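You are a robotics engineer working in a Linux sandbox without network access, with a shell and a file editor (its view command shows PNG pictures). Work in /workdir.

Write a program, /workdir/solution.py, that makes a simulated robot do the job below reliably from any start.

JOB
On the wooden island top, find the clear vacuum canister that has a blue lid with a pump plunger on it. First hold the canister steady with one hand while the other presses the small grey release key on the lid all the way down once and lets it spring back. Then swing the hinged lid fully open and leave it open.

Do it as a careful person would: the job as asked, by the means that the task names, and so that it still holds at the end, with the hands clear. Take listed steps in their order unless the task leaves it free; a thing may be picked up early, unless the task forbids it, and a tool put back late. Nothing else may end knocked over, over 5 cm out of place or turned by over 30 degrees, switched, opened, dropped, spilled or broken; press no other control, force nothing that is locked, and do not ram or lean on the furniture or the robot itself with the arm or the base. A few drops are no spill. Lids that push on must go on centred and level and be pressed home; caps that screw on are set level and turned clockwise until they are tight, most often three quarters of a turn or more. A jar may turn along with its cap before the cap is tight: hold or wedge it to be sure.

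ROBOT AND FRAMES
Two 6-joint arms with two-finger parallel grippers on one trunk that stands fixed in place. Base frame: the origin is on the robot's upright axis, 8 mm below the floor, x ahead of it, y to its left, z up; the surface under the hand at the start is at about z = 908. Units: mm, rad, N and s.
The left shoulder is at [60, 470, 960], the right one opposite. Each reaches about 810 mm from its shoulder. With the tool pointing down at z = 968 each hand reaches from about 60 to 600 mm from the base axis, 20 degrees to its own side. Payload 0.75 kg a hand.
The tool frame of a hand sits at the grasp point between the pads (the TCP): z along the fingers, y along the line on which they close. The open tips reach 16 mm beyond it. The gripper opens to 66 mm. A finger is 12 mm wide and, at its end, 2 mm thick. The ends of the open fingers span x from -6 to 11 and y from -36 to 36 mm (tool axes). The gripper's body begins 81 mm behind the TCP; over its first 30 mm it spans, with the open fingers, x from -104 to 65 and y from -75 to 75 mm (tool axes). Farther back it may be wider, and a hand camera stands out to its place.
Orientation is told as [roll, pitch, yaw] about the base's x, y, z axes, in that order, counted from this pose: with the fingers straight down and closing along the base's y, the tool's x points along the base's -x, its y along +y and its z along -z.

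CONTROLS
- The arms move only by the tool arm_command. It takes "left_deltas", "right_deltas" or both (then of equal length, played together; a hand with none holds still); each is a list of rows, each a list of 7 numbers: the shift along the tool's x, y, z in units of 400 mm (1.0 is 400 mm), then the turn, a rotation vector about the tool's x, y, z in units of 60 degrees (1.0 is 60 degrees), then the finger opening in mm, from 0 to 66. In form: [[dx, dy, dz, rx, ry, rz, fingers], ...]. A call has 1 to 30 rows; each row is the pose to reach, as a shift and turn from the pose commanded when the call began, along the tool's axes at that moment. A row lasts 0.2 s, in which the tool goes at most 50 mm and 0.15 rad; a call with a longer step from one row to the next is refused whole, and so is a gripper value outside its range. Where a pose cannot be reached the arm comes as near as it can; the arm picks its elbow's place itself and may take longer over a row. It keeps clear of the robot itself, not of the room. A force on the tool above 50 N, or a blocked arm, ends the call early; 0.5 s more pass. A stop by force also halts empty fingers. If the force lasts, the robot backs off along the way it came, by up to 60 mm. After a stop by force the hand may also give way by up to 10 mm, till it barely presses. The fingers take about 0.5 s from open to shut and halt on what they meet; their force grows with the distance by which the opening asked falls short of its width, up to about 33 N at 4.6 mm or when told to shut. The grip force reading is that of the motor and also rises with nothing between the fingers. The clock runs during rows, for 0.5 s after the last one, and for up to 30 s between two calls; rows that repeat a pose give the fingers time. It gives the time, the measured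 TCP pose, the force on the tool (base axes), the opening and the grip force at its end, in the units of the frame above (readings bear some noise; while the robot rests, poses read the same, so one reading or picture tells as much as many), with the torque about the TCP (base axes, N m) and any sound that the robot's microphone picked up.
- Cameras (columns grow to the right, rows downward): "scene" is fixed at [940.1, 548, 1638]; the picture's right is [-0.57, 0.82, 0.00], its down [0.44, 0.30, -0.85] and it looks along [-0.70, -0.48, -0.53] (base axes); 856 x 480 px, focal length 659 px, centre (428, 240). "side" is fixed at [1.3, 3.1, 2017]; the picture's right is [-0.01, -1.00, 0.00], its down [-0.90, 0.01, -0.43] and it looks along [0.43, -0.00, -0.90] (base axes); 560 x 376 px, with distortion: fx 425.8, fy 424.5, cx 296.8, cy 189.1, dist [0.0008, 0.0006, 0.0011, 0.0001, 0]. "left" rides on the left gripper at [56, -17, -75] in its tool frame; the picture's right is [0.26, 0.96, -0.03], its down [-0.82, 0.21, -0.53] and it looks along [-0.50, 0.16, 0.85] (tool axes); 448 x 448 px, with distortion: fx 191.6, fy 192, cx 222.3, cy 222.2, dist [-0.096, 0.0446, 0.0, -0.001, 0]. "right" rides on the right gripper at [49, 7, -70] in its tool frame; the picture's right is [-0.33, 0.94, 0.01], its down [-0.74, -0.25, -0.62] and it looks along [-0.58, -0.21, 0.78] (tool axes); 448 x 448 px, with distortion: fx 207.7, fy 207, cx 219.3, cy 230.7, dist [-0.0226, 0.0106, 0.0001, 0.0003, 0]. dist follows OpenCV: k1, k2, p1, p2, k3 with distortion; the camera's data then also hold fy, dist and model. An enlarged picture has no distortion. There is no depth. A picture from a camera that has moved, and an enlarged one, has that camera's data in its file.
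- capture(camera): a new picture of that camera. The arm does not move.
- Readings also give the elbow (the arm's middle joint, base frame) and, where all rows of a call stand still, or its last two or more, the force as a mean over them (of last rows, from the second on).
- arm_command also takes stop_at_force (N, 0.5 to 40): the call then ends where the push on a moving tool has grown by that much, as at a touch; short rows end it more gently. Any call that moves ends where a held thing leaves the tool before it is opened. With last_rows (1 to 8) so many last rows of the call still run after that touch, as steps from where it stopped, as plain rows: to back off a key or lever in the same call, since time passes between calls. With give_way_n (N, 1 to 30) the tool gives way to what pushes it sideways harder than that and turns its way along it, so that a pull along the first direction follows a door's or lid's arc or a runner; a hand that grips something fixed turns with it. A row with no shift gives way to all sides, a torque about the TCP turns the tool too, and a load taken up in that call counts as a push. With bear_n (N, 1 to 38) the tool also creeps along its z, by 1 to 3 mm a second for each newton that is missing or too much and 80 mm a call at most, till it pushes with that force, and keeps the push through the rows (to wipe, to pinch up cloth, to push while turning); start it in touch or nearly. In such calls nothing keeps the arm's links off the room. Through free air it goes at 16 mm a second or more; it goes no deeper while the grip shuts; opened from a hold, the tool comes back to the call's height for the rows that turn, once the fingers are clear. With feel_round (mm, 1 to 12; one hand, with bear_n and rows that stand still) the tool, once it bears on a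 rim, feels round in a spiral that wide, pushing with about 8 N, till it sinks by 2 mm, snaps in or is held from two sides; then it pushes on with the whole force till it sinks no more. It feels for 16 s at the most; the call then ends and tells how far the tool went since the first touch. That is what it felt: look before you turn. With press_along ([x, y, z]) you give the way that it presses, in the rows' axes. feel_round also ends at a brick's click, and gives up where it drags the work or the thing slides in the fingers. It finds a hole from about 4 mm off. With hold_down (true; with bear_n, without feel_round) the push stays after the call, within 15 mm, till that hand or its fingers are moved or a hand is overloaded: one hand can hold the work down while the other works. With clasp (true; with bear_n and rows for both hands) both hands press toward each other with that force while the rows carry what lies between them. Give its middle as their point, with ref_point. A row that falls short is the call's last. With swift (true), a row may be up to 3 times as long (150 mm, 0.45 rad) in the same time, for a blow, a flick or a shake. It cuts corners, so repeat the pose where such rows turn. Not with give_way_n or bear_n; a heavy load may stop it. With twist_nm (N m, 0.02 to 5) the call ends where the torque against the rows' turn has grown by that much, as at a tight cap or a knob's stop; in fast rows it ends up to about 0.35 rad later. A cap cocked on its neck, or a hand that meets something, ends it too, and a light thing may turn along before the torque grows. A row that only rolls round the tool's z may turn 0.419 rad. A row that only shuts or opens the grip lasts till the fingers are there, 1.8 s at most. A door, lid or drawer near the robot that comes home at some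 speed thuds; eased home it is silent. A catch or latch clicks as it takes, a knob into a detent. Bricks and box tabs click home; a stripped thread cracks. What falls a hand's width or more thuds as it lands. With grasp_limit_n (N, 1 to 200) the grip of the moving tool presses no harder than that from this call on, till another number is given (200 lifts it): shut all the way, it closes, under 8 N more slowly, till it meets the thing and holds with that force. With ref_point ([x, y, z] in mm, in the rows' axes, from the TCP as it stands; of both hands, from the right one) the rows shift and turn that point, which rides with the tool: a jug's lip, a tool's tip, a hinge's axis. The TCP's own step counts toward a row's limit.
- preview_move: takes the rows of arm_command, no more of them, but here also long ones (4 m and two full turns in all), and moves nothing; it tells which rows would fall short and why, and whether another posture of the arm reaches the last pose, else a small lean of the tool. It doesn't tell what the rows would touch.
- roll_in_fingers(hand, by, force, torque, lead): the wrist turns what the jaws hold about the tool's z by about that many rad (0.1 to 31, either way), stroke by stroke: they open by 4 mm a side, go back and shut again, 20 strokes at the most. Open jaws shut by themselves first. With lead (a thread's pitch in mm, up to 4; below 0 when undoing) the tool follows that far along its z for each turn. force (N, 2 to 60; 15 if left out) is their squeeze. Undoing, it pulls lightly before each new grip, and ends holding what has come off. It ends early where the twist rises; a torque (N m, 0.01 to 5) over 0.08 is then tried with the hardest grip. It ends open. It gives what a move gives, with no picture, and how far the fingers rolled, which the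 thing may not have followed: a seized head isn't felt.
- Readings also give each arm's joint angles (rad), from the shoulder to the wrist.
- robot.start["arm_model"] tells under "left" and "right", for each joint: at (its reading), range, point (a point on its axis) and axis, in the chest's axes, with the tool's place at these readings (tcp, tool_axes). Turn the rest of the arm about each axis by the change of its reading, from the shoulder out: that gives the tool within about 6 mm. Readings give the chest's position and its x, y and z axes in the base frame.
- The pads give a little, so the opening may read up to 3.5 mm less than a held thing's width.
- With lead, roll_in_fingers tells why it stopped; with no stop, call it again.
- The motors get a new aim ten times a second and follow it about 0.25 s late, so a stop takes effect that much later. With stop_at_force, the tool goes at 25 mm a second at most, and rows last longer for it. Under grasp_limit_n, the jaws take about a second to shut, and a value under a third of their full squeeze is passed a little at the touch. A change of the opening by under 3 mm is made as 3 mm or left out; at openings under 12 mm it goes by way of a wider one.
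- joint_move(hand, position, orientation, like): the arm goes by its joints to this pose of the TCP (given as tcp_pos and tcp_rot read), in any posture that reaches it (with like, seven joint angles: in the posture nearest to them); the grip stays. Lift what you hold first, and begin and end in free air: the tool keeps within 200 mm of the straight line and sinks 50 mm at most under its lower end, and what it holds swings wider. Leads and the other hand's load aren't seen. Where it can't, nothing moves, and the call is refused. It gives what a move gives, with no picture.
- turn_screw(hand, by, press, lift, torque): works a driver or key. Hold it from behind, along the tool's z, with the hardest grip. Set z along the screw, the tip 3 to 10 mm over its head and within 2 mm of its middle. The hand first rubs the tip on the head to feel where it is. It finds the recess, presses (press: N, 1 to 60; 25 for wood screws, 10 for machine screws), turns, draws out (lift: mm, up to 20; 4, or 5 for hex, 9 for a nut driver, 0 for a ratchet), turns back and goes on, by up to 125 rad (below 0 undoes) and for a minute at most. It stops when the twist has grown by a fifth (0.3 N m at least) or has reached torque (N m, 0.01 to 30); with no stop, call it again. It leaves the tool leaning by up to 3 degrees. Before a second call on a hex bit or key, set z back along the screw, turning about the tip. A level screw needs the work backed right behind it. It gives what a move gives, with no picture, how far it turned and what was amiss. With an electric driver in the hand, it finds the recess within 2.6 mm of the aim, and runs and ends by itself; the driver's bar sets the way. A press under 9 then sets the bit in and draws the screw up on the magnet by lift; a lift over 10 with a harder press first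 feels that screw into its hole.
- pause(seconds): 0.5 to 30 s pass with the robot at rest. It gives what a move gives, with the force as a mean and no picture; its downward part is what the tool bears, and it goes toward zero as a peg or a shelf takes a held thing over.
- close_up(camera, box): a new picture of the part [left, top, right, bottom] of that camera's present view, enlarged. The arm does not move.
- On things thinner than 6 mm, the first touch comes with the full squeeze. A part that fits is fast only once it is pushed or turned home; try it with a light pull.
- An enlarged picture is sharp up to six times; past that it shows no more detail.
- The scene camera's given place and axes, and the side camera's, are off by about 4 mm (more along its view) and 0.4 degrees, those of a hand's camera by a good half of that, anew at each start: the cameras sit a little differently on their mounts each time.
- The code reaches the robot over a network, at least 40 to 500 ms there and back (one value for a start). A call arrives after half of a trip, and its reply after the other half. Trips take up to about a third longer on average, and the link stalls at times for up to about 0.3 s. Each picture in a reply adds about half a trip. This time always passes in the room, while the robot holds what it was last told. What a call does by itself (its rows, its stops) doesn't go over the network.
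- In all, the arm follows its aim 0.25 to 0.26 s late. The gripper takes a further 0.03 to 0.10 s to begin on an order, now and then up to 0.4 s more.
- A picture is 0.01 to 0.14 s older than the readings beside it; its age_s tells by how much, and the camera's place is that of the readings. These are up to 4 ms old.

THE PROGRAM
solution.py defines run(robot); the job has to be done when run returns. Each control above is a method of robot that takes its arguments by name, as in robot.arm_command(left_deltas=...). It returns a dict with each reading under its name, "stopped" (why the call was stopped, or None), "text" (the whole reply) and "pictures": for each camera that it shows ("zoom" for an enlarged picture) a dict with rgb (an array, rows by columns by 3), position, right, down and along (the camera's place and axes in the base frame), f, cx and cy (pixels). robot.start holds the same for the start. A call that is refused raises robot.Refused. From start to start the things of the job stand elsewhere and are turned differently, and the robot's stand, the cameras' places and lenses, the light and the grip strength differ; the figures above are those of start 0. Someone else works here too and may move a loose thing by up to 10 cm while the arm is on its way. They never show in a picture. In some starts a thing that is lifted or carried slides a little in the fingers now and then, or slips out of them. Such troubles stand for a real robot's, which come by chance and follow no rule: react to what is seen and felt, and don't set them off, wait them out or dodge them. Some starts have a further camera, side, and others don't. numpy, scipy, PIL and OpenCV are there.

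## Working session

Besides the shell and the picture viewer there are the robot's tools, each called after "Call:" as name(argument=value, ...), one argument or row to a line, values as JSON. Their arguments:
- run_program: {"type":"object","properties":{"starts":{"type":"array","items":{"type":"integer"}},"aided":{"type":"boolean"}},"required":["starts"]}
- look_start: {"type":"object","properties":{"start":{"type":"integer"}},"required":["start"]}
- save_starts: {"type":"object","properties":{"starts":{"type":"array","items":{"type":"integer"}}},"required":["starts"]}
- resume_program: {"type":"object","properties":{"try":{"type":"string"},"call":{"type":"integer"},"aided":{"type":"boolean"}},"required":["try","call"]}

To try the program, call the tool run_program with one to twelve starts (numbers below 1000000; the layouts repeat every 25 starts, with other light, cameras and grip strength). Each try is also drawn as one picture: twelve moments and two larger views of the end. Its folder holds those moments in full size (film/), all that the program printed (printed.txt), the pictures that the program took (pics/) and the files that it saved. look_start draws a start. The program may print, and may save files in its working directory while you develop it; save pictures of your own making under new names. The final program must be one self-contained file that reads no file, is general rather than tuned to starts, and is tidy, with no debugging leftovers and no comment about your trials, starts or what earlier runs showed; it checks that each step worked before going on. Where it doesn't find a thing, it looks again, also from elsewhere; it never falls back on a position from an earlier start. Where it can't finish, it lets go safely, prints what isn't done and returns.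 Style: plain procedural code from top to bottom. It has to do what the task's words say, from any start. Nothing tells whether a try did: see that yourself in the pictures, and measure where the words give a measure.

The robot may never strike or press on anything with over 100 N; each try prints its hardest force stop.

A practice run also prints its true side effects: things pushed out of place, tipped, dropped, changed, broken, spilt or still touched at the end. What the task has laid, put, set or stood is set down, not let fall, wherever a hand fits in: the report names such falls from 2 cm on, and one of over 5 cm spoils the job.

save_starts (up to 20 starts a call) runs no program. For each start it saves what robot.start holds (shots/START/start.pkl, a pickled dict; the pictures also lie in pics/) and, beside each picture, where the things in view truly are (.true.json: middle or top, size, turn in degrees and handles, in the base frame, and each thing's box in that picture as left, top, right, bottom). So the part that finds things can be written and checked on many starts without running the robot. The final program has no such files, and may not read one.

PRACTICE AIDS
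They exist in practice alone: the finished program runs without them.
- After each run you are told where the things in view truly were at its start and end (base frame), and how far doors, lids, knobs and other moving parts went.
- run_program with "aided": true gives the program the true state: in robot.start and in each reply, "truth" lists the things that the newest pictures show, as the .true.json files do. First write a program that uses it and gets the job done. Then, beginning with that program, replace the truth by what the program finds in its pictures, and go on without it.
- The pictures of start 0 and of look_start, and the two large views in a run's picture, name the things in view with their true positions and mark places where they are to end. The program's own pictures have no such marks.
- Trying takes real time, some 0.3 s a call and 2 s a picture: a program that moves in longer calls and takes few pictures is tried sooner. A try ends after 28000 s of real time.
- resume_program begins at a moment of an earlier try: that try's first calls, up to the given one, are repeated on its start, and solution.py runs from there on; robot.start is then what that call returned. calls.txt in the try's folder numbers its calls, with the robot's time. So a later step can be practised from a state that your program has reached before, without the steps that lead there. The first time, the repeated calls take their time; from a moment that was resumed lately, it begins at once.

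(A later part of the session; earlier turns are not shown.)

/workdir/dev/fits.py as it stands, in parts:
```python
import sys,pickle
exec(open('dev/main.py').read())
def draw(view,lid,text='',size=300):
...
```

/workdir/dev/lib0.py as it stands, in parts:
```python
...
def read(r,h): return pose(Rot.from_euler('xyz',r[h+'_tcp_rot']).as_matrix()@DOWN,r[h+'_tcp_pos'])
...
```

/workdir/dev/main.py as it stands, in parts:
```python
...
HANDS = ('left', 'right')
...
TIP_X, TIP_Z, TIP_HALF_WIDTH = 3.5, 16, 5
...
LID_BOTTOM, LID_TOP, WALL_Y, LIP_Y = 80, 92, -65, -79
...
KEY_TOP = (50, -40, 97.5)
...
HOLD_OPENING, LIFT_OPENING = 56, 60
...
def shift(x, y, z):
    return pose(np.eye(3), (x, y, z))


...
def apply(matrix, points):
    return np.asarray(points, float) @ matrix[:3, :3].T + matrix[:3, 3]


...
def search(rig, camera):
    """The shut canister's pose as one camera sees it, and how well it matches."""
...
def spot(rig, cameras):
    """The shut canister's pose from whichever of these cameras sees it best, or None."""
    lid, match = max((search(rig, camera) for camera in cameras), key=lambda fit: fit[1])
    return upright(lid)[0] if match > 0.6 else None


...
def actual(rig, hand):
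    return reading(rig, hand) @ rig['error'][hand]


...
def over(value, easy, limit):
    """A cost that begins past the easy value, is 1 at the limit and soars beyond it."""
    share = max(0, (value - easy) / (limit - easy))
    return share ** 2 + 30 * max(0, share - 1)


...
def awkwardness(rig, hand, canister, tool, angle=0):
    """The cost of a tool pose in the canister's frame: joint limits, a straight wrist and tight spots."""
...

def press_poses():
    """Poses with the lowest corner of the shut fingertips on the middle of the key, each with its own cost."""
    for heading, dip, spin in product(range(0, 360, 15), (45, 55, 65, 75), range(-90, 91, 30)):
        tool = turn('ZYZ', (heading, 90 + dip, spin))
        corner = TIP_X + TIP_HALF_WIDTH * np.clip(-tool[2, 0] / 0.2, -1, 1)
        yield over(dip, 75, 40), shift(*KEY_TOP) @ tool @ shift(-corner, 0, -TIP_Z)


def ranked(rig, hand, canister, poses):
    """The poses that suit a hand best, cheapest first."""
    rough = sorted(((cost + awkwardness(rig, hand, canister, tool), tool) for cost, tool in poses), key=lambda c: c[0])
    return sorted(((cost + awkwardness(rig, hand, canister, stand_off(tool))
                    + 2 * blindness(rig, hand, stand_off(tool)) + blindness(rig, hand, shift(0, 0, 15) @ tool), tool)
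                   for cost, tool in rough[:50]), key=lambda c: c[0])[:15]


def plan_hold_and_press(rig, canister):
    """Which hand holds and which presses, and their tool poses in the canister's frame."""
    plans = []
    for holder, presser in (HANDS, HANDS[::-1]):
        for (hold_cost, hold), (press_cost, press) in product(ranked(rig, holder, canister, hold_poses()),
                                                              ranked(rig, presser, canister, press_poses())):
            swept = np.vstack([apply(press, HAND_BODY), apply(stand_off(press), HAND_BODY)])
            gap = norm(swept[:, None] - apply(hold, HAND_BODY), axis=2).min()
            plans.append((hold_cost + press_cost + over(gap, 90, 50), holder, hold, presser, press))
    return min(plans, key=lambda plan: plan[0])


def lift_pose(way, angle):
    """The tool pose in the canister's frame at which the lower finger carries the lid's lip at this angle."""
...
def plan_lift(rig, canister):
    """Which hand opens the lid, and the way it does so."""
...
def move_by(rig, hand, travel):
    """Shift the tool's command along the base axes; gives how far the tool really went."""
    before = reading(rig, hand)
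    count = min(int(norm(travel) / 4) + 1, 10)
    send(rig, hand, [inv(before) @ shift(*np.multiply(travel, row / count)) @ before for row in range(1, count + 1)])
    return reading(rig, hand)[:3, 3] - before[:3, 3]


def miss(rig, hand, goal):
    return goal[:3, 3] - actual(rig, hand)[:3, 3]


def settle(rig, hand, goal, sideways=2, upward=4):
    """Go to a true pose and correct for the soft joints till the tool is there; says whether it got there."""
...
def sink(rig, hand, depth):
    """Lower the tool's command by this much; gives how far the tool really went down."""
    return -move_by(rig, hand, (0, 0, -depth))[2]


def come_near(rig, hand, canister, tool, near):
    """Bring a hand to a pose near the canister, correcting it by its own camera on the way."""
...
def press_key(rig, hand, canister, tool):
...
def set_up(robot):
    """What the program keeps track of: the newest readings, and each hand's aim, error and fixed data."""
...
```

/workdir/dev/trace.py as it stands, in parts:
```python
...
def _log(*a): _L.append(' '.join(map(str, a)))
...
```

Call:
run_program(
  starts=[2,0,3,5,13,17],
  aided=true,
)

```text
start 2: the program ran to its end; ended at 130 s after 106 calls; force stops 0; side effects: none; picture: runs/010_start2/film.png
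truly, at the start (base frame, mm): vacuum canister middle [516.0, 55.0, 938.0], turned -121.0 degrees; vacuum release key middle [456.0, 33.0, 993.0], slid to -0.0 (shut 0.0, open 3.0); vacuum canister lid middle [511.0, 58.0, 986.0], turned to -0.0 degrees (shut 0.0, open 100.0); green shaker lid middle [621.0, -321.0, 1090.0], turned -85.0 degrees; green shaker bottle middle [621.0, -321.0, 981.0], turned -85.0 degrees; kitchen scale tare button middle [598.0, -579.0, 917.0], slid to -0.0 (shut 0.0, open 2.0)
truly, at the end (base frame, mm): vacuum canister middle [520.0, 44.0, 938.0], turned -118.0 degrees; vacuum release key middle [580.0, -44.0, 1088.0], slid to -0.0 (shut 0.0, open 3.0); vacuum canister lid middle [592.0, 6.0, 1056.0], turned to 100.0 degrees (shut 0.0, open 100.0); green shaker lid middle [621.0, -321.0, 1090.0], turned -85.0 degrees; kitchen scale tare button middle [598.0, -579.0, 917.0], slid to -0.0 (shut 0.0, open 2.0); green shaker bottle middle [621.0, -321.0, 981.0], turned -85.0 degrees
truly, parts that move: vacuum release key slides from 0 (shut) to 3 (open) mm: -0 at the start, -0 to 3 on the way, -0 at the end; vacuum canister lid turns from 0 (shut) to 100 (open) degrees: -0 at the start, -0 to 100 on the way, 100 at the end; kitchen scale tare button slides from 0 (shut) to 2 (open) mm: -0 at the start, -0 to -0 on the way, -0 at the end; vacuum pump plunger slides from 0 (shut) to 40 (open) mm: -0 at the start, -0 to -0 on the way, -0 at the end; island left drawer slides from 0 (shut) to 300 (open) mm: 0 at the start, 0 to 0 on the way, 0 at the end
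100.15535042250661

start 0: the program crashed; ended at 112 s after 94 calls; force stops 0; side effects: vacuum box was pushed out of place; vacuum box lid was not taken as far as it goes; picture: runs/010_start0/film.png
truly, at the start (base frame, mm): vacuum canister middle [474.0, 55.0, 948.0], turned -157.0 degrees; vacuum release key middle [412.0, 73.0, 1003.0], slid to -0.0 (shut 0.0, open 3.0); vacuum canister lid middle [471.0, 61.0, 996.0], turned to -0.0 degrees (shut 0.0, open 100.0); kitchen scale tare button middle [543.0, -463.0, 927.0], slid to -0.0 (shut 0.0, open 2.0); green shaker lid middle [596.0, -209.0, 1099.0], turned -92.0 degrees; kitchen scale middle [631.0, -410.0, 917.0], turned -92.0 degrees; orange half middle [568.0, -694.0, 926.0], turned -92.0 degrees; island right drawer middle [455.0, -420.0, 765.0], slid to 0.0 (shut 0.0, open 300.0); green shaker bottle middle [596.0, -209.0, 990.0], turned -92.0 degrees; juice glass middle [676.0, -577.0, 951.0], turned -92.0 degrees
truly, at the end (base frame, mm): vacuum canister middle [466.0, 128.0, 948.0], turned 173.0 degrees; vacuum release key middle [421.0, 174.0, 1003.0], slid to -0.0 (shut 0.0, open 3.0); vacuum canister lid middle [467.0, 134.0, 996.0], turned to -0.0 degrees (shut 0.0, open 100.0); kitchen scale tare button middle [543.0, -463.0, 927.0], slid to -0.0 (shut 0.0, open 2.0); vacuum pump plunger middle [466.0, 128.0, 1095.0], slid to -0.0 (shut 0.0, open 40.0); green shaker lid middle [596.0, -209.0, 1099.0], turned -92.0 degrees; kitchen scale middle [631.0, -410.0, 917.0], turned -92.0 degrees; orange half middle [568.0, -694.0, 926.0], turned -92.0 degrees; island right drawer middle [455.0, -420.0, 765.0], slid to 0.0 (shut 0.0, open 300.0); green shaker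 bottle middle [596.0, -209.0, 990.0], turned -92.0 degrees; juice glass middle [676.0, -577.0, 951.0], turned -92.0 degrees
truly, parts that move: vacuum release key slides from 0 (shut) to 3 (open) mm: -0 at the start, -0 to 3 on the way, -0 at the end; vacuum canister lid turns from 0 (shut) to 100 (open) degrees: -0 at the start, -0 to 0.1 on the way, -0 at the end; kitchen scale tare button slides from 0 (shut) to 2 (open) mm: -0 at the start, -0 to -0 on the way, -0 at the end; island right drawer slides from 0 (shut) to 300 (open) mm: 0 at the start, 0 to 0 on the way, 0 at the end; vacuum pump plunger slides from 0 (shut) to 40 (open) mm: -0 at the start, -0 to -0 on the way, -0 at the end; island left drawer slides from 0 (shut) to 300 (open) mm: 0 at the start, 0 to 0 on the way, 0 at the end
Traceback (most recent call last):
  File "solution.py", line 666, in run
    try: _run(robot)
         ~~~~^^^^^^^
  File "solution.py", line 617, in run
    print(measure_lid(rig, canister, (100, 85, 60, 30, 0))[1])
          ~~~~~~~~~~~~~~~~~~~~~~~~~~~~~~~~~~~~~~~~~~~~~~~~^^^
TypeError: 'NoneType' object is not subscriptable

start 3: the program ran to its end; ended at 142 s after 100 calls; force stops 0; side effects: none; picture: runs/010_start3/film.png
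truly, at the start (base frame, mm): vacuum canister middle [481.0, 16.0, 944.0], turned -117.0 degrees; vacuum release key middle [422.0, -10.0, 999.0], slid to -0.0 (shut 0.0, open 3.0); vacuum canister lid middle [475.0, 19.0, 992.0], turned to -0.0 degrees (shut 0.0, open 100.0); green shaker lid middle [603.0, -493.0, 1095.0], turned -90.0 degrees; green shaker bottle middle [603.0, -493.0, 986.0], turned -90.0 degrees; powder scoop middle [603.0, -355.0, 912.0], turned -85.0 degrees; kitchen scale tare button middle [555.0, -748.0, 923.0], slid to -0.0 (shut 0.0, open 2.0)
truly, at the end (base frame, mm): vacuum canister middle [484.0, 10.0, 944.0], turned -114.0 degrees; vacuum release key middle [549.0, -75.0, 1094.0], slid to -0.0 (shut 0.0, open 3.0); vacuum canister lid middle [558.0, -24.0, 1062.0], turned to 100.0 degrees (shut 0.0, open 100.0); green shaker lid middle [603.0, -493.0, 1095.0], turned -90.0 degrees; green shaker bottle middle [603.0, -493.0, 986.0], turned -90.0 degrees; powder scoop middle [603.0, -355.0, 912.0], turned -85.0 degrees
truly, parts that move: vacuum release key slides from 0 (shut) to 3 (open) mm: -0 at the start, -0 to 3 on the way, -0 at the end; vacuum canister lid turns from 0 (shut) to 100 (open) degrees: -0 at the start, -0 to 100 on the way, 100 at the end; kitchen scale tare button slides from 0 (shut) to 2 (open) mm: -0 at the start, -0 to -0 on the way, -0 at the end; vacuum pump plunger slides from 0 (shut) to 40 (open) mm: -0 at the start, -0 to -0 on the way, -0 at the end; island left drawer slides from 0 (shut) to 300 (open) mm: 0 at the start, 0 to 0 on the way, 0 at the end
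99.99211726152174

start 5: the program ran to its end; ended at 111 s after 98 calls; force stops 0; side effects: vacuum box lid was not taken as far as it goes; picture: runs/010_start5/film.png
truly, at the start (base frame, mm): vacuum canister middle [501.0, 32.0, 933.0], turned -32.0 degrees; vacuum release key middle [523.0, -28.0, 988.0], slid to -0.0 (shut 0.0, open 3.0); vacuum canister lid middle [498.0, 27.0, 981.0], turned to -0.0 degrees (shut 0.0, open 100.0); green shaker lid middle [673.0, -454.0, 1085.0], turned -91.0 degrees; green shaker bottle middle [673.0, -454.0, 976.0], turned -91.0 degrees
truly, at the end (base frame, mm): vacuum canister middle [504.0, 47.0, 933.0], turned -37.0 degrees; vacuum release key middle [520.0, -15.0, 988.0], slid to -0.0 (shut 0.0, open 3.0); vacuum canister lid middle [501.0, 42.0, 981.0], turned to -0.0 degrees (shut 0.0, open 100.0); green shaker lid middle [673.0, -454.0, 1085.0], turned -91.0 degrees; green shaker bottle middle [673.0, -454.0, 976.0], turned -91.0 degrees
truly, parts that move: vacuum release key slides from 0 (shut) to 3 (open) mm: -0 at the start, -0 to 3 on the way, -0 at the end; vacuum canister lid turns from 0 (shut) to 100 (open) degrees: -0 at the start, -0 to 0.1 on the way, -0 at the end; vacuum pump plunger slides from 0 (shut) to 40 (open) mm: -0 at the start, -0 to 0.9 on the way, -0 at the end; island left drawer slides from 0 (shut) to 300 (open) mm: 0 at the start, 0 to 0 on the way, 0 at the end
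-0.45513776393825783

start 13: the program ran to its end; ended at 154 s after 100 calls; force stops 0; side effects: vacuum box was pushed out of place; vacuum box lid was not taken as far as it goes; picture: runs/010_start13/film.png
truly, at the start (base frame, mm): vacuum canister middle [449.0, -8.0, 934.0], turned 11.0 degrees; vacuum release key middle [506.0, -38.0, 989.0], slid to -0.0 (shut 0.0, open 3.0); vacuum canister lid middle [451.0, -14.0, 982.0], turned to -0.0 degrees (shut 0.0, open 100.0); kitchen scale tare button middle [619.0, -448.0, 913.0], slid to -0.0 (shut 0.0, open 2.0)
truly, at the end (base frame, mm): vacuum canister middle [465.0, -60.0, 934.0], turned 27.0 degrees; vacuum release key middle [527.0, -73.0, 989.0], slid to -0.0 (shut 0.0, open 3.0); vacuum canister lid middle [468.0, -65.0, 982.0], turned to -0.0 degrees (shut 0.0, open 100.0); kitchen scale tare button middle [619.0, -448.0, 913.0], slid to -0.0 (shut 0.0, open 2.0)
truly, parts that move: vacuum release key slides from 0 (shut) to 3 (open) mm: -0 at the start, -0 to 3 on the way, -0 at the end; vacuum canister lid turns from 0 (shut) to 100 (open) degrees: -0 at the start, -0 to 0.1 on the way, -0 at the end; kitchen scale tare button slides from 0 (shut) to 2 (open) mm: -0 at the start, -0 to -0 on the way, -0 at the end; vacuum pump plunger slides from 0 (shut) to 40 (open) mm: -0 at the start, -0 to -0 on the way, -0 at the end; island left drawer slides from 0 (shut) to 300 (open) mm: 0 at the start, 0 to 0 on the way, 0 at the end; island right drawer slides from 0 (shut) to 300 (open) mm: 0 at the start, 0 to 0 on the way, 0 at the end
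-0.11483505956284683

start 17: the program ran to its end; ended at 161 s after 107 calls; force stops 0; side effects: none; picture: runs/010_start17/film.png
truly, at the start (base frame, mm): vacuum canister middle [448.0, 14.0, 943.0], turned -5.0 degrees; vacuum release key middle [494.0, -31.0, 998.0], slid to -0.0 (shut 0.0, open 3.0); vacuum canister lid middle [447.0, 8.0, 991.0], turned to -0.0 degrees (shut 0.0, open 100.0); green shaker lid middle [605.0, -368.0, 1094.0], turned -83.0 degrees; green shaker bottle middle [605.0, -368.0, 985.0], turned -83.0 degrees; kitchen scale tare button middle [590.0, -626.0, 922.0], slid to -0.0 (shut 0.0, open 2.0)
truly, at the end (base frame, mm): vacuum canister middle [448.0, 26.0, 943.0], turned -8.0 degrees; vacuum release key middle [511.0, 113.0, 1093.0], slid to -0.0 (shut 0.0, open 3.0); vacuum canister lid middle [460.0, 107.0, 1060.0], turned to 100.0 degrees (shut 0.0, open 100.0); green shaker lid middle [605.0, -368.0, 1094.0], turned -83.0 degrees; vacuum pump plunger middle [474.0, 203.0, 1037.0], slid to -0.0 (shut 0.0, open 40.0); green shaker bottle middle [605.0, -368.0, 985.0], turned -83.0 degrees; kitchen scale tare button middle [590.0, -626.0, 922.0], slid to -0.0 (shut 0.0, open 2.0)
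truly, parts that move: vacuum release key slides from 0 (shut) to 3 (open) mm: -0 at the start, -0 to 3 on the way, -0 at the end; vacuum canister lid turns from 0 (shut) to 100 (open) degrees: -0 at the start, -0 to 100 on the way, 100 at the end; kitchen scale tare button slides from 0 (shut) to 2 (open) mm: -0 at the start, -0 to -0 on the way, -0 at the end; vacuum pump plunger slides from 0 (shut) to 40 (open) mm: -0 at the start, -0 to -0 on the way, -0 at the end; island left drawer slides from 0 (shut) to 300 (open) mm: 0 at the start, 0 to 0 on the way, 0 at the end
99.67475442337908
```

```bash
cd /workdir && cat > dev/summ.py <<'E'
import re,sys
for d in sys.argv[1:]:
    L=open(d+'/trace.txt').read().split('\n'); P=[];O=[]
    for l in L:
        m=re.search(r'F \[\s*(-?\d+)\s+(-?\d+)\s+(-?\d+)\] op (\S+) (\S+) key (\S+) lid (\S+) (\[.*?\]) (\S+) (\S+)',l)
        if not m: continue
        if 'press_' in l and 'come' not in l and 'go_h' not in l: P.append(f"{m[3]}:{m[6]}"+('*' if 'click' in l else ''))
        if 'follow<open_l' in l: O.append(f"{m[3]}/{m[5]}:{m[7]}/t{m[10]}"+('*' if 'heard' in l else ''))
    print(d,'\n P',' '.join(P).replace('-0.0','0'),'\n O',' '.join(O[:12]).replace('-0.0','0'))
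E
python3 dev/summ.py runs/010_start{2,3,17,0,5,13}
```

```text
runs/010_start2 
 P 2:0 7:0 6:0 6:0 5:0 6:0 5:0 6:0 6:0.3 6:1.3 7:2.0* 10:3.0 10:3.0 13:3.0 14:3.0 -9:0 5:0 
 O -5/1.1:1.3/t0 -7/0.3:5.1/t0 -10/0.7:9.1/t0 -10/0.7:12.6/t0 -10/0.6:17.5/t0 -9/0.6:21.5/t0 -10/0.0:25.3/t0 -10/0.2:29.3/t0 -9/0.8:33.6/t0 -10/0.2:38.8/t0 -10/0.4:40.8/t0 -9/0.6:46.4/t0
runs/010_start3 
 P -7:0 4:0 5:0 5:0 4:0 4:0 6:0 4:0 5:0.8 7:1.9* 7:2.9 7:3.0 9:3.0 -8:0 0:0 
 O -6/0.0:0/t0 -12/2.2:0.2/t0 -9/0.4:8.7/t0 -7/0.3:11.4/t0 -10/0.4:15.7/t0 -9/0.4:19.6/t0 -9/0.1:22.1/t0 -6/0.1:28.0/t0 -8/1.2:31.1/t0 -6/0.2:36.0/t0 -7/0.5:39.9/t0 -7/0.2:43.9/t0
runs/010_start17 
 P 6:0 6:0 7:0 7:0 8:0 7:0 8:0 10:0 12:0.3 14:0.5 15:0.9 17:1.1 18:1.3 19:1.4 20:1.6 22:1.7 21:1.6 23:2.1* 25:2.4 27:2.6 28:2.9 30:3.0 32:3.0 34:3.0 35:3.0 38:3.0 -8:0 6:0 
 O -4/0.5:0/t0 -11/0.1:0/t0 -11/0.3:6.2/t0 -11/1.1:11.1/t0 -11/0.4:15.6/t0 -12/0.8:20.1/t0 -11/0.5:23.9/t0 -10/0.0:27.8/t0 -9/0.7:33.0/t0 -9/0.5:37.4/t0 -6/0.2:43.0/t0 -2/0.4:46.8/t0
runs/010_start0 
 P 7:0 7:0 7:0 7:0 8:0 8:0 10:0 13:1.1 16:1.7 18:1.9* 19:2.2 21:2.5 24:3.0 26:3.0 28:3.0 -8:0 -8:0 
 O -1/0.0:0/t0 -7/0.1:0/t0 -16/2.0:0.1/t3 -17/2.1:0.1/t12 -13/2.1:0.1/t17 -14/2.6:0.1/t22 -14/2.8:0.1/t26 -15/2.7:0.1/t35 -16/2.8:0.1/t42 -8/0.1:0/t56 -4/0.0:0/t34 -5/0.1:0/t0
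runs/010_start5 
 P 0:0 6:0 5:0 5:0 6:0 7:0 6:0.3 7:1.9* 8:1.7 12:3.0 13:3.0 -7:0 5:0 
 O -7/0.9:0/t0 -10/2.3:0.1/t0 -14/2.5:0.1/t4 -8/0.1:0.0/t0 -9/0.1:0/t0 -6/0.0:0/t0 -6/0.1:0/t0 -7/0.1:0/t0 -8/0.2:0/t0 -3/0.1:0/t0 -1/0.1:0/t0 -1/0.1:0/t0
runs/010_start13 
 P 2:0 6:0 6:0 7:0 7:0 7:0 7:0 9:0 10:0 13:0.8 13:1.1 14:1.4 18:2.0* 19:2.2 18:2.2 22:2.9 23:3.0 24:3.0 26:3.0 -7:0 6:0 
 O -4/0.4:0/t0 -11/1.0:0.0/t0 -14/2.3:0.1/t6 -15/1.9:0.1/t14 -15/2.2:0.1/t20 -16/2.8:0.1/t26 -15/1.9:0.1/t32 -15/2.4:0.1/t40 -7/0.0:0.0/t40 -5/0.0:0/t0 -5/0.1:0/t0 -4/0.0:0/t0
```

```bash
cd /workdir && for s in 010_start0 010_start5 010_start13 009_start8; do echo $s; grep -n -E "capture.*scene" runs/$s/calls.txt | cut -c1-120; done; head -3 runs/010_start0/calls.txt | cut -c1-150; ls runs/010_start0/pics | head -30
```

```text
010_start0
010_start5
010_start13
009_start8
1 0.1 s capture
2 0.3 s close_up
3 0.5 s capture
000_left.json
000_left.png
000_right.json
000_right.png
000_scene.json
000_scene.png
000_side.json
000_side.png
001_scene.json
001_scene.png
002_zoom.json
002_zoom.png
003_side.json
003_side.png
004_zoom.json
004_zoom.png
008_right.json
008_right.png
010_right.json
010_right.png
026_left.json
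026_left.png
029_left.json
029_left.png
059_scene.json
059_scene.png
060_zoom.json
060_zoom.png
061_side.json
061_side.png
```

View /workdir/runs/010_start17/film.png

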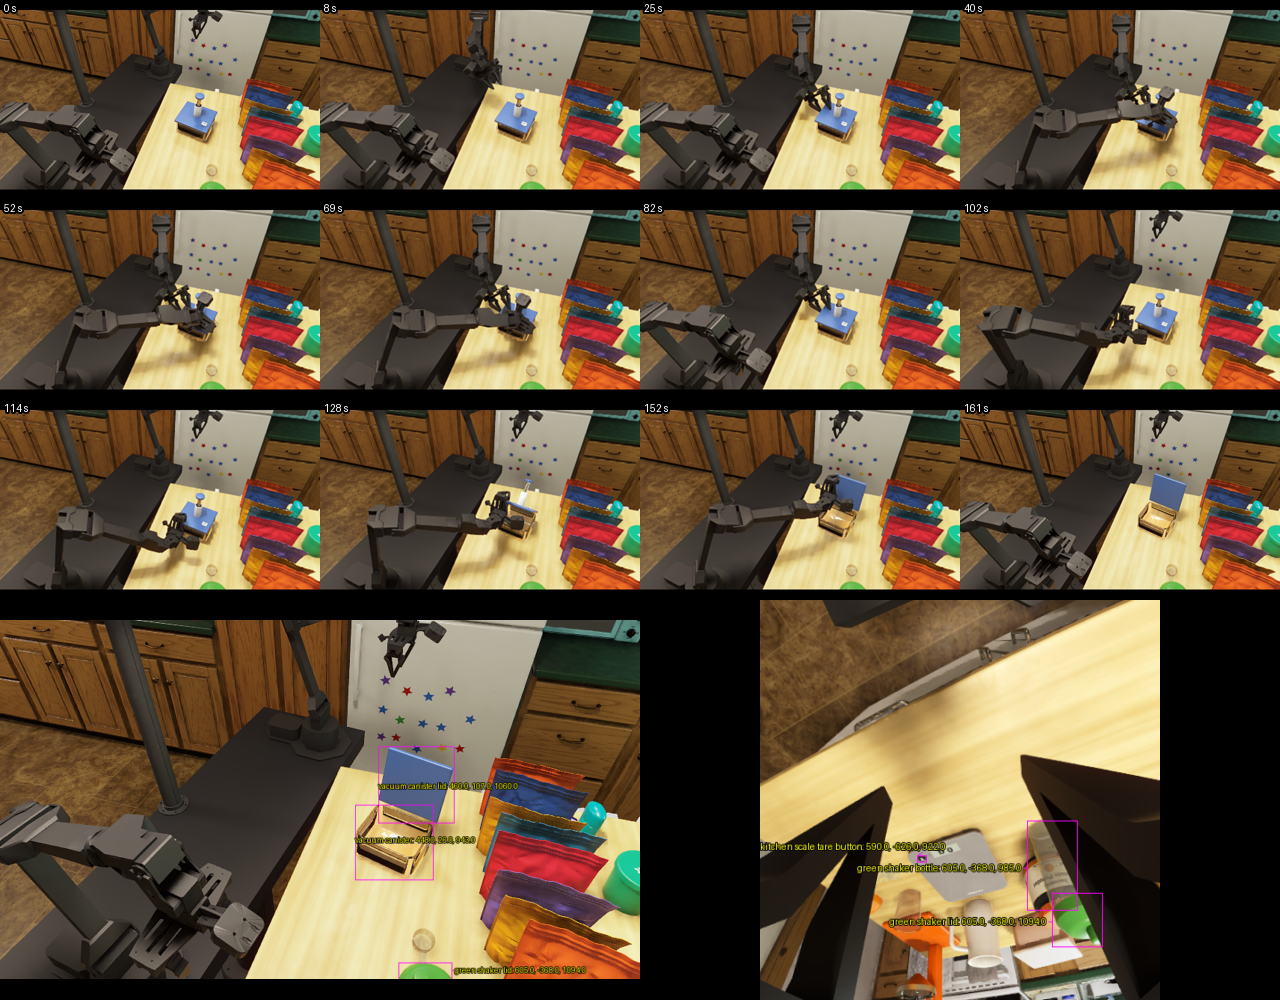

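```bash
cd /workdir && for s in 010_start0 010_start5 010_start13 009_start8; do echo $s $(ls runs/$s/pics | grep scene.png); done
python3 - <<'E'
s=open('dev/main.py').read()
s=s.replace('''def press_poses():
    """Poses with the lowest corner of the shut fingertips on the middle of the key, each with its own cost."""''','''def press_poses(point):
    """Poses with the lowest corner of the shut fingertips on a point, each with its own cost."""''')
s=s.replace("yield over(dip, 75, 40), shift(*KEY_TOP) @ tool","yield over(dip, 75, 40), shift(*point) @ tool").replace("press_poses()))","press_poses(KEY_TOP)))")
open('dev/main.py','w').write(s)
E
cat > dev/e5.py <<'E'

def run(robot):
    rig = set_up(robot)
    canister = spot(rig, rig['fixed'])
    _, lifter, way = plan_lift(rig, canister)
    pinner = HANDS[lifter == 'left']
    poses = [(awkwardness(rig, pinner, canister, t, 15), t) for c, t in press_poses((way[0], 56, LID_TOP))]
    cost, pin = ranked(rig, pinner, canister, poses)[0]
    _log('pin', cost, np.round(pin[:3, 2], 2))
    rig['opening'][pinner] = 0
    come_near(rig, pinner, canister, pin, shift(0, 0, 18) @ pin)
    goal = canister @ pin
    for _ in range(40):
        off = miss(rig, pinner, goal)
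        touching = off[2] > -3
        move_by(rig, pinner, (0, 0, -8) if touching else (*off[:2], -4))
        if rig['now'][pinner + '_ft_force'][2] > 36: break
    hand = lifter
    rig['opening'][hand] = LIFT_OPENING
    first = lift_pose(way, 0)
    come_near(rig, hand, canister, first, shift(0, -30, -5) @ first)
    settle(rig, hand, canister @ shift(0, -8, -14) @ first)
    settle(rig, hand, canister @ shift(0, 0, -8) @ first, 1.5)
    for _ in range(30):
        sink(rig, hand, -4)
        _log('     pin', np.round(apply(inv(canister) @ actual(rig, pinner), (TIP_X, 0, 16)), 1), np.round(canister[:3, :3].T @ rig['now'][pinner + '_ft_force']))
        if miss(rig, hand, canister @ first)[2] < -20: break
E
cat dev/main.py dev/e5.py dev/trace.py > solution.py
```

```text
010_start0 000_scene.png 001_scene.png 059_scene.png
010_start5 000_scene.png 001_scene.png 060_scene.png
010_start13 000_scene.png 001_scene.png 068_scene.png
009_start8 000_scene.png 001_scene.png 076_scene.png
```

Call:
resume_program(
  try="010_start0",
  call=58,
  aided=true,
)

```text
start 0: the program crashed; ended at 72 s after 0 calls; force stops 0; side effects: vacuum box lid was not taken as far as it goes; picture: runs/011_start0/film.png
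truly, at the start (base frame, mm): vacuum canister middle [474.0, 55.0, 948.0], turned -157.0 degrees; vacuum release key middle [412.0, 73.0, 1003.0], slid to -0.0 (shut 0.0, open 3.0); vacuum canister lid middle [471.0, 61.0, 996.0], turned to -0.0 degrees (shut 0.0, open 100.0); kitchen scale tare button middle [543.0, -463.0, 927.0], slid to -0.0 (shut 0.0, open 2.0); green shaker lid middle [596.0, -209.0, 1099.0], turned -92.0 degrees; kitchen scale middle [631.0, -410.0, 917.0], turned -92.0 degrees; orange half middle [568.0, -694.0, 926.0], turned -92.0 degrees; island right drawer middle [455.0, -420.0, 765.0], slid to 0.0 (shut 0.0, open 300.0); green shaker bottle middle [596.0, -209.0, 990.0], turned -92.0 degrees; juice glass middle [676.0, -577.0, 951.0], turned -92.0 degrees
truly, at the end (base frame, mm): vacuum canister middle [476.0, 54.0, 948.0], turned -157.0 degrees; vacuum release key middle [414.0, 71.0, 1003.0], slid to -0.0 (shut 0.0, open 3.0); vacuum canister lid middle [474.0, 60.0, 996.0], turned to -0.0 degrees (shut 0.0, open 100.0); vacuum pump plunger middle [476.0, 54.0, 1095.0], slid to -0.0 (shut 0.0, open 40.0); island left drawer middle [471.0, 159.0, 765.0], slid to 0.0 (shut 0.0, open 300.0); powder scoop middle [555.0, -96.0, 916.0], turned -126.0 degrees; kitchen scale tare button middle [543.0, -463.0, 927.0], slid to -0.0 (shut 0.0, open 2.0); green shaker bottle middle [596.0, -209.0, 990.0], turned -92.0 degrees; green shaker lid middle [596.0, -209.0, 1099.0], turned -92.0 degrees; daily greens pouch middle [791.0, 121.0, 1012.0], turned 170.0 degrees; peach electrolytes pouch middle [781.0, 252.0, 1007.0], turned 170.0 degrees; vanilla protein pouch middle [798.0, 187.0, 1014.0], turned 170.0 degrees; kitchen scale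 middle [631.0, -410.0, 917.0], turned -92.0 degrees; cocoa protein pouch middle [793.0, 46.0, 1013.0], turned 170.0 degrees; orange half middle [568.0, -694.0, 926.0], turned -92.0 degrees; island right drawer middle [455.0, -420.0, 765.0], slid to 0.0 (shut 0.0, open 300.0)
truly, parts that move: vacuum release key slides from 0 (shut) to 3 (open) mm: -0 at the start, -0 to 3 on the way, -0 at the end; vacuum canister lid turns from 0 (shut) to 100 (open) degrees: -0 at the start, -0 to -0 on the way, -0 at the end; kitchen scale tare button slides from 0 (shut) to 2 (open) mm: -0 at the start, -0 to -0 on the way, -0 at the end; island right drawer slides from 0 (shut) to 300 (open) mm: 0 at the start, 0 to 0 on the way, 0 at the end; vacuum pump plunger slides from 0 (shut) to 40 (open) mm: -0 at the start, -0 to -0 on the way, -0 at the end; island left drawer slides from 0 (shut) to 300 (open) mm: 0 at the start, 0 to 0 on the way, 0 at the end
Traceback (most recent call last):
  File "solution.py", line 693, in run
    try: _run(robot)
         ~~~~^^^^^^^
  File "solution.py", line 620, in run
    rig = set_up(robot)
  File "solution.py", line 601, in set_up
    view = prepare(start['pictures'][hand])
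                   ~~~~~~~~~~~~~~~~~^^^^^^
KeyError: 'left'
```

```bash
cd /workdir && python3 - <<'E'
s=open('dev/trace.py').read()
s=s.replace("def run(robot):\n","""def run(robot):
    if 'scene' not in robot.start['pictures'] or 'left' not in robot.start['pictures']:
        for c in ('scene', 'side', 'left', 'right'): robot.start['pictures'].update(robot.capture(camera=c)['pictures'])
    robot.start.setdefault('arm_model', {'left': {'point': [0, [60, 470, 0]]}, 'right': {'point': [0, [60, -470, 0]]}})
""")
open('dev/trace.py','w').write(s)
E
cat dev/main.py dev/e5.py dev/trace.py > solution.py
```

```text
(no output)
```

Call:
resume_program(
  try="010_start0",
  call=58,
  aided=true,
)

```text
start 0: the program ran to its end; ended at 136 s after 65 calls; force stops 0; side effects: vacuum box lid is still touched; vacuum box lid was not taken as far as it goes; picture: runs/012_start0/film.png
truly, at the start (base frame, mm): vacuum canister middle [474.0, 55.0, 948.0], turned -157.0 degrees; vacuum release key middle [412.0, 73.0, 1003.0], slid to -0.0 (shut 0.0, open 3.0); vacuum canister lid middle [471.0, 61.0, 996.0], turned to -0.0 degrees (shut 0.0, open 100.0); kitchen scale tare button middle [543.0, -463.0, 927.0], slid to -0.0 (shut 0.0, open 2.0); green shaker lid middle [596.0, -209.0, 1099.0], turned -92.0 degrees; kitchen scale middle [631.0, -410.0, 917.0], turned -92.0 degrees; orange half middle [568.0, -694.0, 926.0], turned -92.0 degrees; island right drawer middle [455.0, -420.0, 765.0], slid to 0.0 (shut 0.0, open 300.0); green shaker bottle middle [596.0, -209.0, 990.0], turned -92.0 degrees; juice glass middle [676.0, -577.0, 951.0], turned -92.0 degrees
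truly, at the end (base frame, mm): vacuum canister middle [476.0, 52.0, 948.0], turned -155.0 degrees; vacuum release key middle [414.0, 67.0, 1003.0], slid to -0.0 (shut 0.0, open 3.0); vacuum canister lid middle [474.0, 58.0, 996.0], turned to -0.0 degrees (shut 0.0, open 100.0); vacuum pump plunger middle [476.0, 52.0, 1095.0], slid to -0.0 (shut 0.0, open 40.0); powder scoop middle [555.0, -96.0, 916.0], turned -126.0 degrees; green shaker bottle middle [596.0, -209.0, 990.0], turned -92.0 degrees; green shaker lid middle [596.0, -209.0, 1099.0], turned -92.0 degrees; island left drawer middle [471.0, 159.0, 765.0], slid to 0.0 (shut 0.0, open 300.0); cocoa protein pouch middle [793.0, 46.0, 1013.0], turned 170.0 degrees; protein tub lid middle [726.0, -228.0, 1023.0], turned -92.0 degrees; coffee protein pouch middle [802.0, -19.0, 1008.0], turned 170.0 degrees; protein tub middle [726.0, -228.0, 968.0], turned -92.0 degrees; daily greens pouch middle [791.0, 121.0, 1012.0], turned 170.0 degrees; creatine powder pouch middle [830.0, -95.0, 1013.0], turned 170.0 degrees; vanilla protein pouch middle [798.0, 187.0, 1014.0], turned 170.0 degrees; peach electrolytes pouch middle [781.0, 252.0, 1007.0], turned 170.0 degrees
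truly, parts that move: vacuum release key slides from 0 (shut) to 3 (open) mm: -0 at the start, -0 to -0 on the way, -0 at the end; vacuum canister lid turns from 0 (shut) to 100 (open) degrees: -0 at the start, -0 to 0.1 on the way, -0 at the end; kitchen scale tare button slides from 0 (shut) to 2 (open) mm: -0 at the start, -0 to -0 on the way, -0 at the end; island right drawer slides from 0 (shut) to 300 (open) mm: 0 at the start, 0 to 0 on the way, 0 at the end; vacuum pump plunger slides from 0 (shut) to 40 (open) mm: -0 at the start, -0 to -0 on the way, -0 at the end; island left drawer slides from 0 (shut) to 300 (open) mm: 0 at the start, 0 to 0 on the way, 0 at the end
```

```bash
cd /workdir && d=$(ls -d runs/* | tail -1); echo $d; grep -v -E "settle|swing" $d/trace.txt | cut -c1-170 | sed 's/move_b<*//; s/key -0.0//' | tail -62
```

```text
runs/012_start0
## spot (array([468. ,  57. , 913.8]), -156.6) [0.85, 0.97]
## plan_lift [1.7, 'left', (45, 25, -45, 180, 15, 0)] [0.85, 0.97]
pin 0.5613274380414656 [-0.5  -0.5  -0.71]
  sight right True 0.84 E [-6.6 -1.8 14.4] [-1.7 -3.6 -0. ]
  sight right True 0.77 E [-9.9 -0.1 12. ] [-0.8 -4.6  1.6]
90.5 r  2 [ 41.5  53.7 109.8] F [3 2 7] op 0.0 26.0  lid -0.0 [476.0, 54.0, 948.0] -157.0 0 
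91.5 r  2 [ 42.5  53.8 105.5] F [3 3 8] op 0.0 26.0  lid -0.0 [476.0, 54.0, 948.0] -157.0 0 
92.5 r  2 [ 41.6  53.8 100.8] F [ 0 -2  6] op 0.0 25.4  lid -0.0 [476.0, 54.0, 948.0] -157.0 0 
93.5 r  2 [41.4 53.5 97.9] F [4 3 7] op 0.0 26.2  lid -0.0 [476.0, 54.0, 948.0] -157.0 0 
94.7 r  3 [41.  52.9 92.5] F [ 6  5 12] op 0.0 25.8  lid -0.0 [476.0, 55.0, 948.0] -157.0 0 
95.9 r  3 [38.5 52.1 92.3] F [12  9 15] op 0.0 25.9  lid -0.0 [476.0, 55.0, 948.0] -157.0 0 
97.1 r  3 [37.5 51.8 92.4] F [13 11 18] op 0.0 25.6  lid -0.0 [476.0, 55.0, 948.0] -157.0 0 
98.3 r  3 [37.1 51.7 92.4] F [12 10 22] op 0.0 25.4  lid -0.0 [476.0, 55.0, 948.0] -157.0 0 
99.5 r  3 [36.  51.3 92.2] F [12 11 25] op 0.0 25.6  lid -0.0 [476.0, 55.0, 948.0] -157.0 0 
100.7 r  3 [34.5 50.5 92.1] F [15 13 30] op 0.0 25.9  lid -0.0 [476.0, 55.0, 948.0] -157.0 0 
101.9 r  3 [33.8 50.7 91.7] F [17 14 32] op 0.0 25.8  lid -0.0 [476.0, 55.0, 948.0] -157.0 0 
103.1 r  3 [33.3 50.5 92.1] F [20 15 36] op 0.0 26.1  lid -0.0 [476.0, 55.0, 948.0] -157.0 0 
  sight left True 0.83 E [-0.1 10.5 -0.1] [ 2.3  1.7 -6.3]
  sight left True 0.81 E [ 2.8 12.1  1.3] [ 0.9  2.3 -6.7]
121.1 l sink 2 [ 43.3 -69.8  71.5] [ 43.4 -44.2 125.9] F [-5 11 -2] op 60.1 0.1  lid -0.0 [476.0, 55.0, 948.0] -157.0 0 
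     pin [33.3 50.5 92.1] [-22.  -7.  36.]
122.1 l sink 2 [ 43.2 -69.9  71.6] [ 43.2 -43.8 125.7] F [-3  8 -5] op 60.1 0.1  lid -0.0 [476.0, 55.0, 948.0] -157.0 0 
     pin [33.3 50.5 92.1] [-22.  -6.  37.]
123.1 l sink 2 [ 43.4 -70.4  71. ] [ 43.4 -43.9 124.9] F [-2  4 -7] op 60.1 0.2  lid -0.0 [476.0, 55.0, 948.0] -157.0 0 
     pin [33.3 50.5 92.1] [-22.  -7.  38.]
124.1 l sink 2 [ 43.2 -69.7  72.3] [ 43.2 -42.9 126.1] F [-1  2 -8] op 60.1 0.0  lid -0.0 [476.0, 55.0, 948.0] -157.0 0 
     pin [33.3 50.5 92.1] [-23.  -7.  37.]
125.1 l sink 2 [ 43.2 -70.   74.5] [ 43.1 -43.  128.2] F [ 0  1 -9] op 60.1 0.0  lid -0.0 [476.0, 55.0, 948.0] -157.0 0 
     pin [33.3 50.5 92.1] [-23.  -7.  37.]
126.1 l sink 2 [ 43.4 -69.8  78.3] [ 43.4 -42.7 131.9] F [  0   1 -10] op 60.1 0.3  lid -0.0 [476.0, 55.0, 948.0] -157.0 0 
     pin [33.3 50.5 92.1] [-23.  -7.  36.]
127.1 l sink 2 [ 43.5 -70.5  78.7] [ 43.3 -43.1 132.3] F [  1   0 -11] op 60.3 1.0  lid -0.0 [476.0, 55.0, 948.0] -157.0 0 
     pin [33.3 50.5 92.3] [-23.  -7.  37.]
128.1 l sink 2 [ 43.6 -70.8  79. ] [ 43.2 -42.8 132.6] F [  2  -1 -14] op 60.5 1.2  lid 0.0 [476.0, 55.0, 948.0] -157.0 0 
     pin [33.3 50.5 92.3] [-22.  -7.  37.]
129.1 l sink 2 [ 43.6 -71.1  79.2] [ 43.1 -42.8 132.7] F [  1  -2 -16] op 60.6 2.2  lid 0.0 [476.0, 55.0, 948.0] -157.0 0 
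     pin [33.3 50.5 92.3] [-22.  -7.  36.]
130.1 l sink 2 [ 43.6 -71.2  79.4] [ 42.9 -42.4 133. ] F [  2  -2 -18] op 60.9 2.4  lid 0.1 [476.0, 55.0, 948.0] -157.0 0 
     pin [33.3 50.5 92.3] [-21.  -7.  37.]
131.1 l sink 2 [ 43.8 -71.2  79.6] [ 42.8 -42.1 133.2] F [  3  -5 -20] op 61.0 3.1  lid 0.1 [476.0, 55.0, 948.0] -157.0 0 
     pin [33.4 50.6 92.4] [-23.  -7.  36.]
132.1 l sink 2 [ 44.  -71.1  81.3] [ 42.9 -41.7 134.7] F [  4  -4 -22] op 61.0 3.1  lid 0.1 [476.0, 55.0, 948.0] -157.0 1 
     pin [33.4 50.6 92.5] [-22.  -5.  37.]
133.0 l sink 2 [ 44.3 -71.2  84.8] [ 43.1 -41.8 138.2] F [  3  -4 -22] op 61.0 2.8  lid 0.1 [477.0, 54.0, 950.0] -157.0 2 
     pin [33.4 50.6 92.6] [-21.  -7.  37.]
134.0 l sink 2 [ 44.5 -71.6  87.3] [ 43.3 -41.9 140.8] F [  4  -4 -22] op 61.2 4.0  lid 0.1 [477.0, 54.0, 950.0] -157.0 2 
     pin [33.3 50.6 92.7] [-20.  -6.  37.]
135.0 l sink 2 [ 44.8 -72.   90.6] [ 43.4 -42.2 144.1] F [  4  -5 -22] op 61.2 4.0  lid 0.1 [477.0, 53.0, 951.0] -157.0 3 
     pin [33.  51.3 92.9] [-21.  -5.  36.]
136.0 l sink 2 [ 43.6 -72.9 102.2] [ 42.9 -44.  155.3] F [  0   0 -12] op 60.5 0.0  lid -0.0 [476.0, 52.0, 948.0] -155.0 0 
     pin [33.2 52.4 92.1] [-17.  -5.  27.]
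```

```bash
cd /workdir && grep -h "plan_hold" runs/010_start{2,3,17,0,5,13}/trace.txt | cut -c1-150; grep -h "take_h 8" runs/010_start{2,3,17,0,5,13}/trace.txt | cut -c1-150
cat > dev/e6.py <<'E'

def run(robot):
    rig = set_up(robot)
    canister = spot(rig, rig['fixed'])
    _, holder, hold, presser, press = plan_hold_and_press(rig, canister)
    _, hand, way = plan_lift(rig, canister)
    press_key(rig, presser, canister, press)
    rig['opening'][hand] = LIFT_OPENING
    first = lift_pose(way, 0)
    come_near(rig, hand, canister, first, shift(0, -30, -5) @ first)
    settle(rig, hand, canister @ shift(0, -8, -14) @ first)
    settle(rig, hand, canister @ shift(0, 0, -8) @ first, 1.5)
    for _ in range(30):
        sink(rig, hand, -3)
        if miss(rig, hand, canister @ first)[2] < -15: break
E
cat dev/main.py dev/e6.py dev/trace.py > solution.py
```

```text
## plan_hold_and_press [2.6, 'left', (array([-68. , -47. ,  88.7]), -71.7), 'right', (array([ 55.1, -41.4, 114.8]), -15.0)] [0.93, 0.96]
## plan_hold_and_press [2.37, 'left', (array([-73.2, -47. ,  83.2]), -67.8), 'right', (array([ 52.2, -40. , 115.5]), -0.0)] [0.88, 0.87]
## plan_hold_and_press [3.19, 'left', (array([-73.8,  20.8,  83.8]), 79.3), 'right', (array([ 48.6, -45.1, 114.8]), -105.0)] [0.85, 0.95]
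## plan_hold_and_press [1.96, 'right', (array([47. , 63.2, 83.2]), -22.2), 'left', (array([ 50.6, -42.1, 115.5]), -75.0)] [0.84, 0.97]
## plan_hold_and_press [2.55, 'left', (array([-68.4,  20.8,  89.3]), 81.3), 'right', (array([ 45.8, -46.1, 114. ]), -50.8)] [0.97, 0.96]
## plan_hold_and_press [3.84, 'left', (array([-79.3,  20.8,  78.4]), 77.6), 'right', (array([ 43.3, -43.2, 114. ]), -80.8)] [0.77, 0.95]
30.2 l take_h 8 [-76.5 -39.   70.3] [-46.2 -39.5  92.2] F [ 7 -2 10] op 37.4 5.2 key -0.0 lid -0.0 [516.0, 52.0, 938.0] -121.0 0 
28.4 l take_h 8 [-81.5 -36.9  52.6] [-42.7 -37.3  92.5] F [ 5  1 11] op 55.6 9.8 key -0.0 lid -0.0 [481.0, 16.0, 944.0] -117.0 0 
29.5 l take_h 8 [-76.8  16.4  53.5] [-39.1  16.3  93.4] F [ 2 -6 13] op 54.9 8.1 key -0.0 lid -0.0 [449.0, 13.0, 943.0] -5.0 0 
20.0 r take_h 8 [40.2 68.6 56.6] [41.5 30.8 95.8] F [ 5  2 13] op 54.5 6.5 key -0.0 lid -0.0 [474.0, 55.0, 948.0] -157.0 0 
23.3 l take_h 8 [-72.9  18.   59.5] [-31.2  18.2  91.5] F [ 5 -4 11] op 52.6 8.7 key -0.0 lid -0.0 [501.0, 32.0, 933.0] -31.0 0 
32.1 l take_h 8 [-81.6  16.1  47.5] [-50.1  17.3  93.6] F [-3 -4 11] op 55.9 6.8 key -0.0 lid -0.0 [451.0, -9.0, 934.0] 11.0 0 
```

Call:
run_program(
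  starts=[5,13],
  aided=true,
)

```text
start 5: the program ran to its end; ended at 61 s after 59 calls; force stops 0; side effects: vacuum box lid is still touched; vacuum box lid was not taken as far as it goes; picture: runs/013_start5/film.png
truly, at the start (base frame, mm): vacuum canister middle [501.0, 32.0, 933.0], turned -32.0 degrees; vacuum release key middle [523.0, -28.0, 988.0], slid to -0.0 (shut 0.0, open 3.0); vacuum canister lid middle [498.0, 27.0, 981.0], turned to -0.0 degrees (shut 0.0, open 100.0); green shaker lid middle [673.0, -454.0, 1085.0], turned -91.0 degrees; green shaker bottle middle [673.0, -454.0, 976.0], turned -91.0 degrees
truly, at the end (base frame, mm): vacuum canister middle [504.0, 39.0, 940.0], turned -33.0 degrees; vacuum release key middle [528.0, -17.0, 1000.0], slid to -0.0 (shut 0.0, open 3.0); vacuum canister lid middle [504.0, 38.0, 989.0], turned to 0.1 degrees (shut 0.0, open 100.0); vacuum pump plunger middle [513.0, 53.0, 1087.0], slid to -0.0 (shut 0.0, open 40.0); island left drawer middle [545.0, -87.0, 751.0], slid to 0.0 (shut 0.0, open 300.0); green shaker lid middle [673.0, -454.0, 1085.0], turned -91.0 degrees; powder scoop middle [674.0, -316.0, 901.0], turned -86.0 degrees; green shaker bottle middle [673.0, -454.0, 976.0], turned -91.0 degrees; peach electrolytes pouch middle [853.0, 8.0, 992.0], turned 171.0 degrees; berry collagen pouch middle [862.0, 81.0, 996.0], turned 173.0 degrees
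truly, parts that move: vacuum release key slides from 0 (shut) to 3 (open) mm: -0 at the start, -0 to 3 on the way, -0 at the end; vacuum canister lid turns from 0 (shut) to 100 (open) degrees: -0 at the start, -0 to 0.1 on the way, 0.1 at the end; vacuum pump plunger slides from 0 (shut) to 40 (open) mm: -0 at the start, -0 to -0 on the way, -0 at the end; island left drawer slides from 0 (shut) to 300 (open) mm: 0 at the start, 0 to 0 on the way, 0 at the end

start 13: the program ran to its end; ended at 86 s after 63 calls; force stops 0; side effects: vacuum box is still touched; vacuum box lid is still touched; vacuum box lid was not taken as far as it goes; picture: runs/013_start13/film.png
truly, at the start (base frame, mm): vacuum canister middle [449.0, -8.0, 934.0], turned 11.0 degrees; vacuum release key middle [506.0, -38.0, 989.0], slid to -0.0 (shut 0.0, open 3.0); vacuum canister lid middle [451.0, -14.0, 982.0], turned to -0.0 degrees (shut 0.0, open 100.0); kitchen scale tare button middle [619.0, -448.0, 913.0], slid to -0.0 (shut 0.0, open 2.0)
truly, at the end (base frame, mm): vacuum canister middle [445.0, -8.0, 943.0], turned 11.0 degrees; vacuum release key middle [500.0, -30.0, 1003.0], slid to -0.0 (shut 0.0, open 3.0); vacuum canister lid middle [445.0, -7.0, 991.0], turned to 0.1 degrees (shut 0.0, open 100.0); vacuum pump plunger middle [441.0, 13.0, 1089.0], slid to -0.0 (shut 0.0, open 40.0); green shaker bottle middle [653.0, -199.0, 976.0], turned -113.0 degrees; green shaker lid middle [653.0, -199.0, 1085.0], turned -113.0 degrees; powder scoop middle [678.0, -37.0, 902.0], turned -45.0 degrees; island left drawer middle [504.0, 167.0, 751.0], slid to 0.0 (shut 0.0, open 300.0); protein tub lid middle [785.0, -201.0, 1009.0], turned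 -88.0 degrees; protein tub middle [785.0, -201.0, 954.0], turned -88.0 degrees; kitchen scale tare button middle [619.0, -448.0, 913.0], slid to -0.0 (shut 0.0, open 2.0); kitchen scale middle [703.0, -390.0, 903.0], turned -88.0 degrees; island right drawer middle [528.0, -411.0, 751.0], slid to 0.0 (shut 0.0, open 300.0); coffee protein pouch middle [846.0, 12.0, 994.0], turned 174.0 degrees
truly, parts that move: vacuum release key slides from 0 (shut) to 3 (open) mm: -0 at the start, -0 to 3 on the way, -0 at the end; vacuum canister lid turns from 0 (shut) to 100 (open) degrees: -0 at the start, -0 to 0.1 on the way, 0.1 at the end; kitchen scale tare button slides from 0 (shut) to 2 (open) mm: -0 at the start, -0 to -0 on the way, -0 at the end; vacuum pump plunger slides from 0 (shut) to 40 (open) mm: -0 at the start, -0 to -0 on the way, -0 at the end; island left drawer slides from 0 (shut) to 300 (open) mm: 0 at the start, 0 to 0 on the way, 0 at the end; island right drawer slides from 0 (shut) to 300 (open) mm: 0 at the start, 0 to 0 on the way, 0 at the end
```

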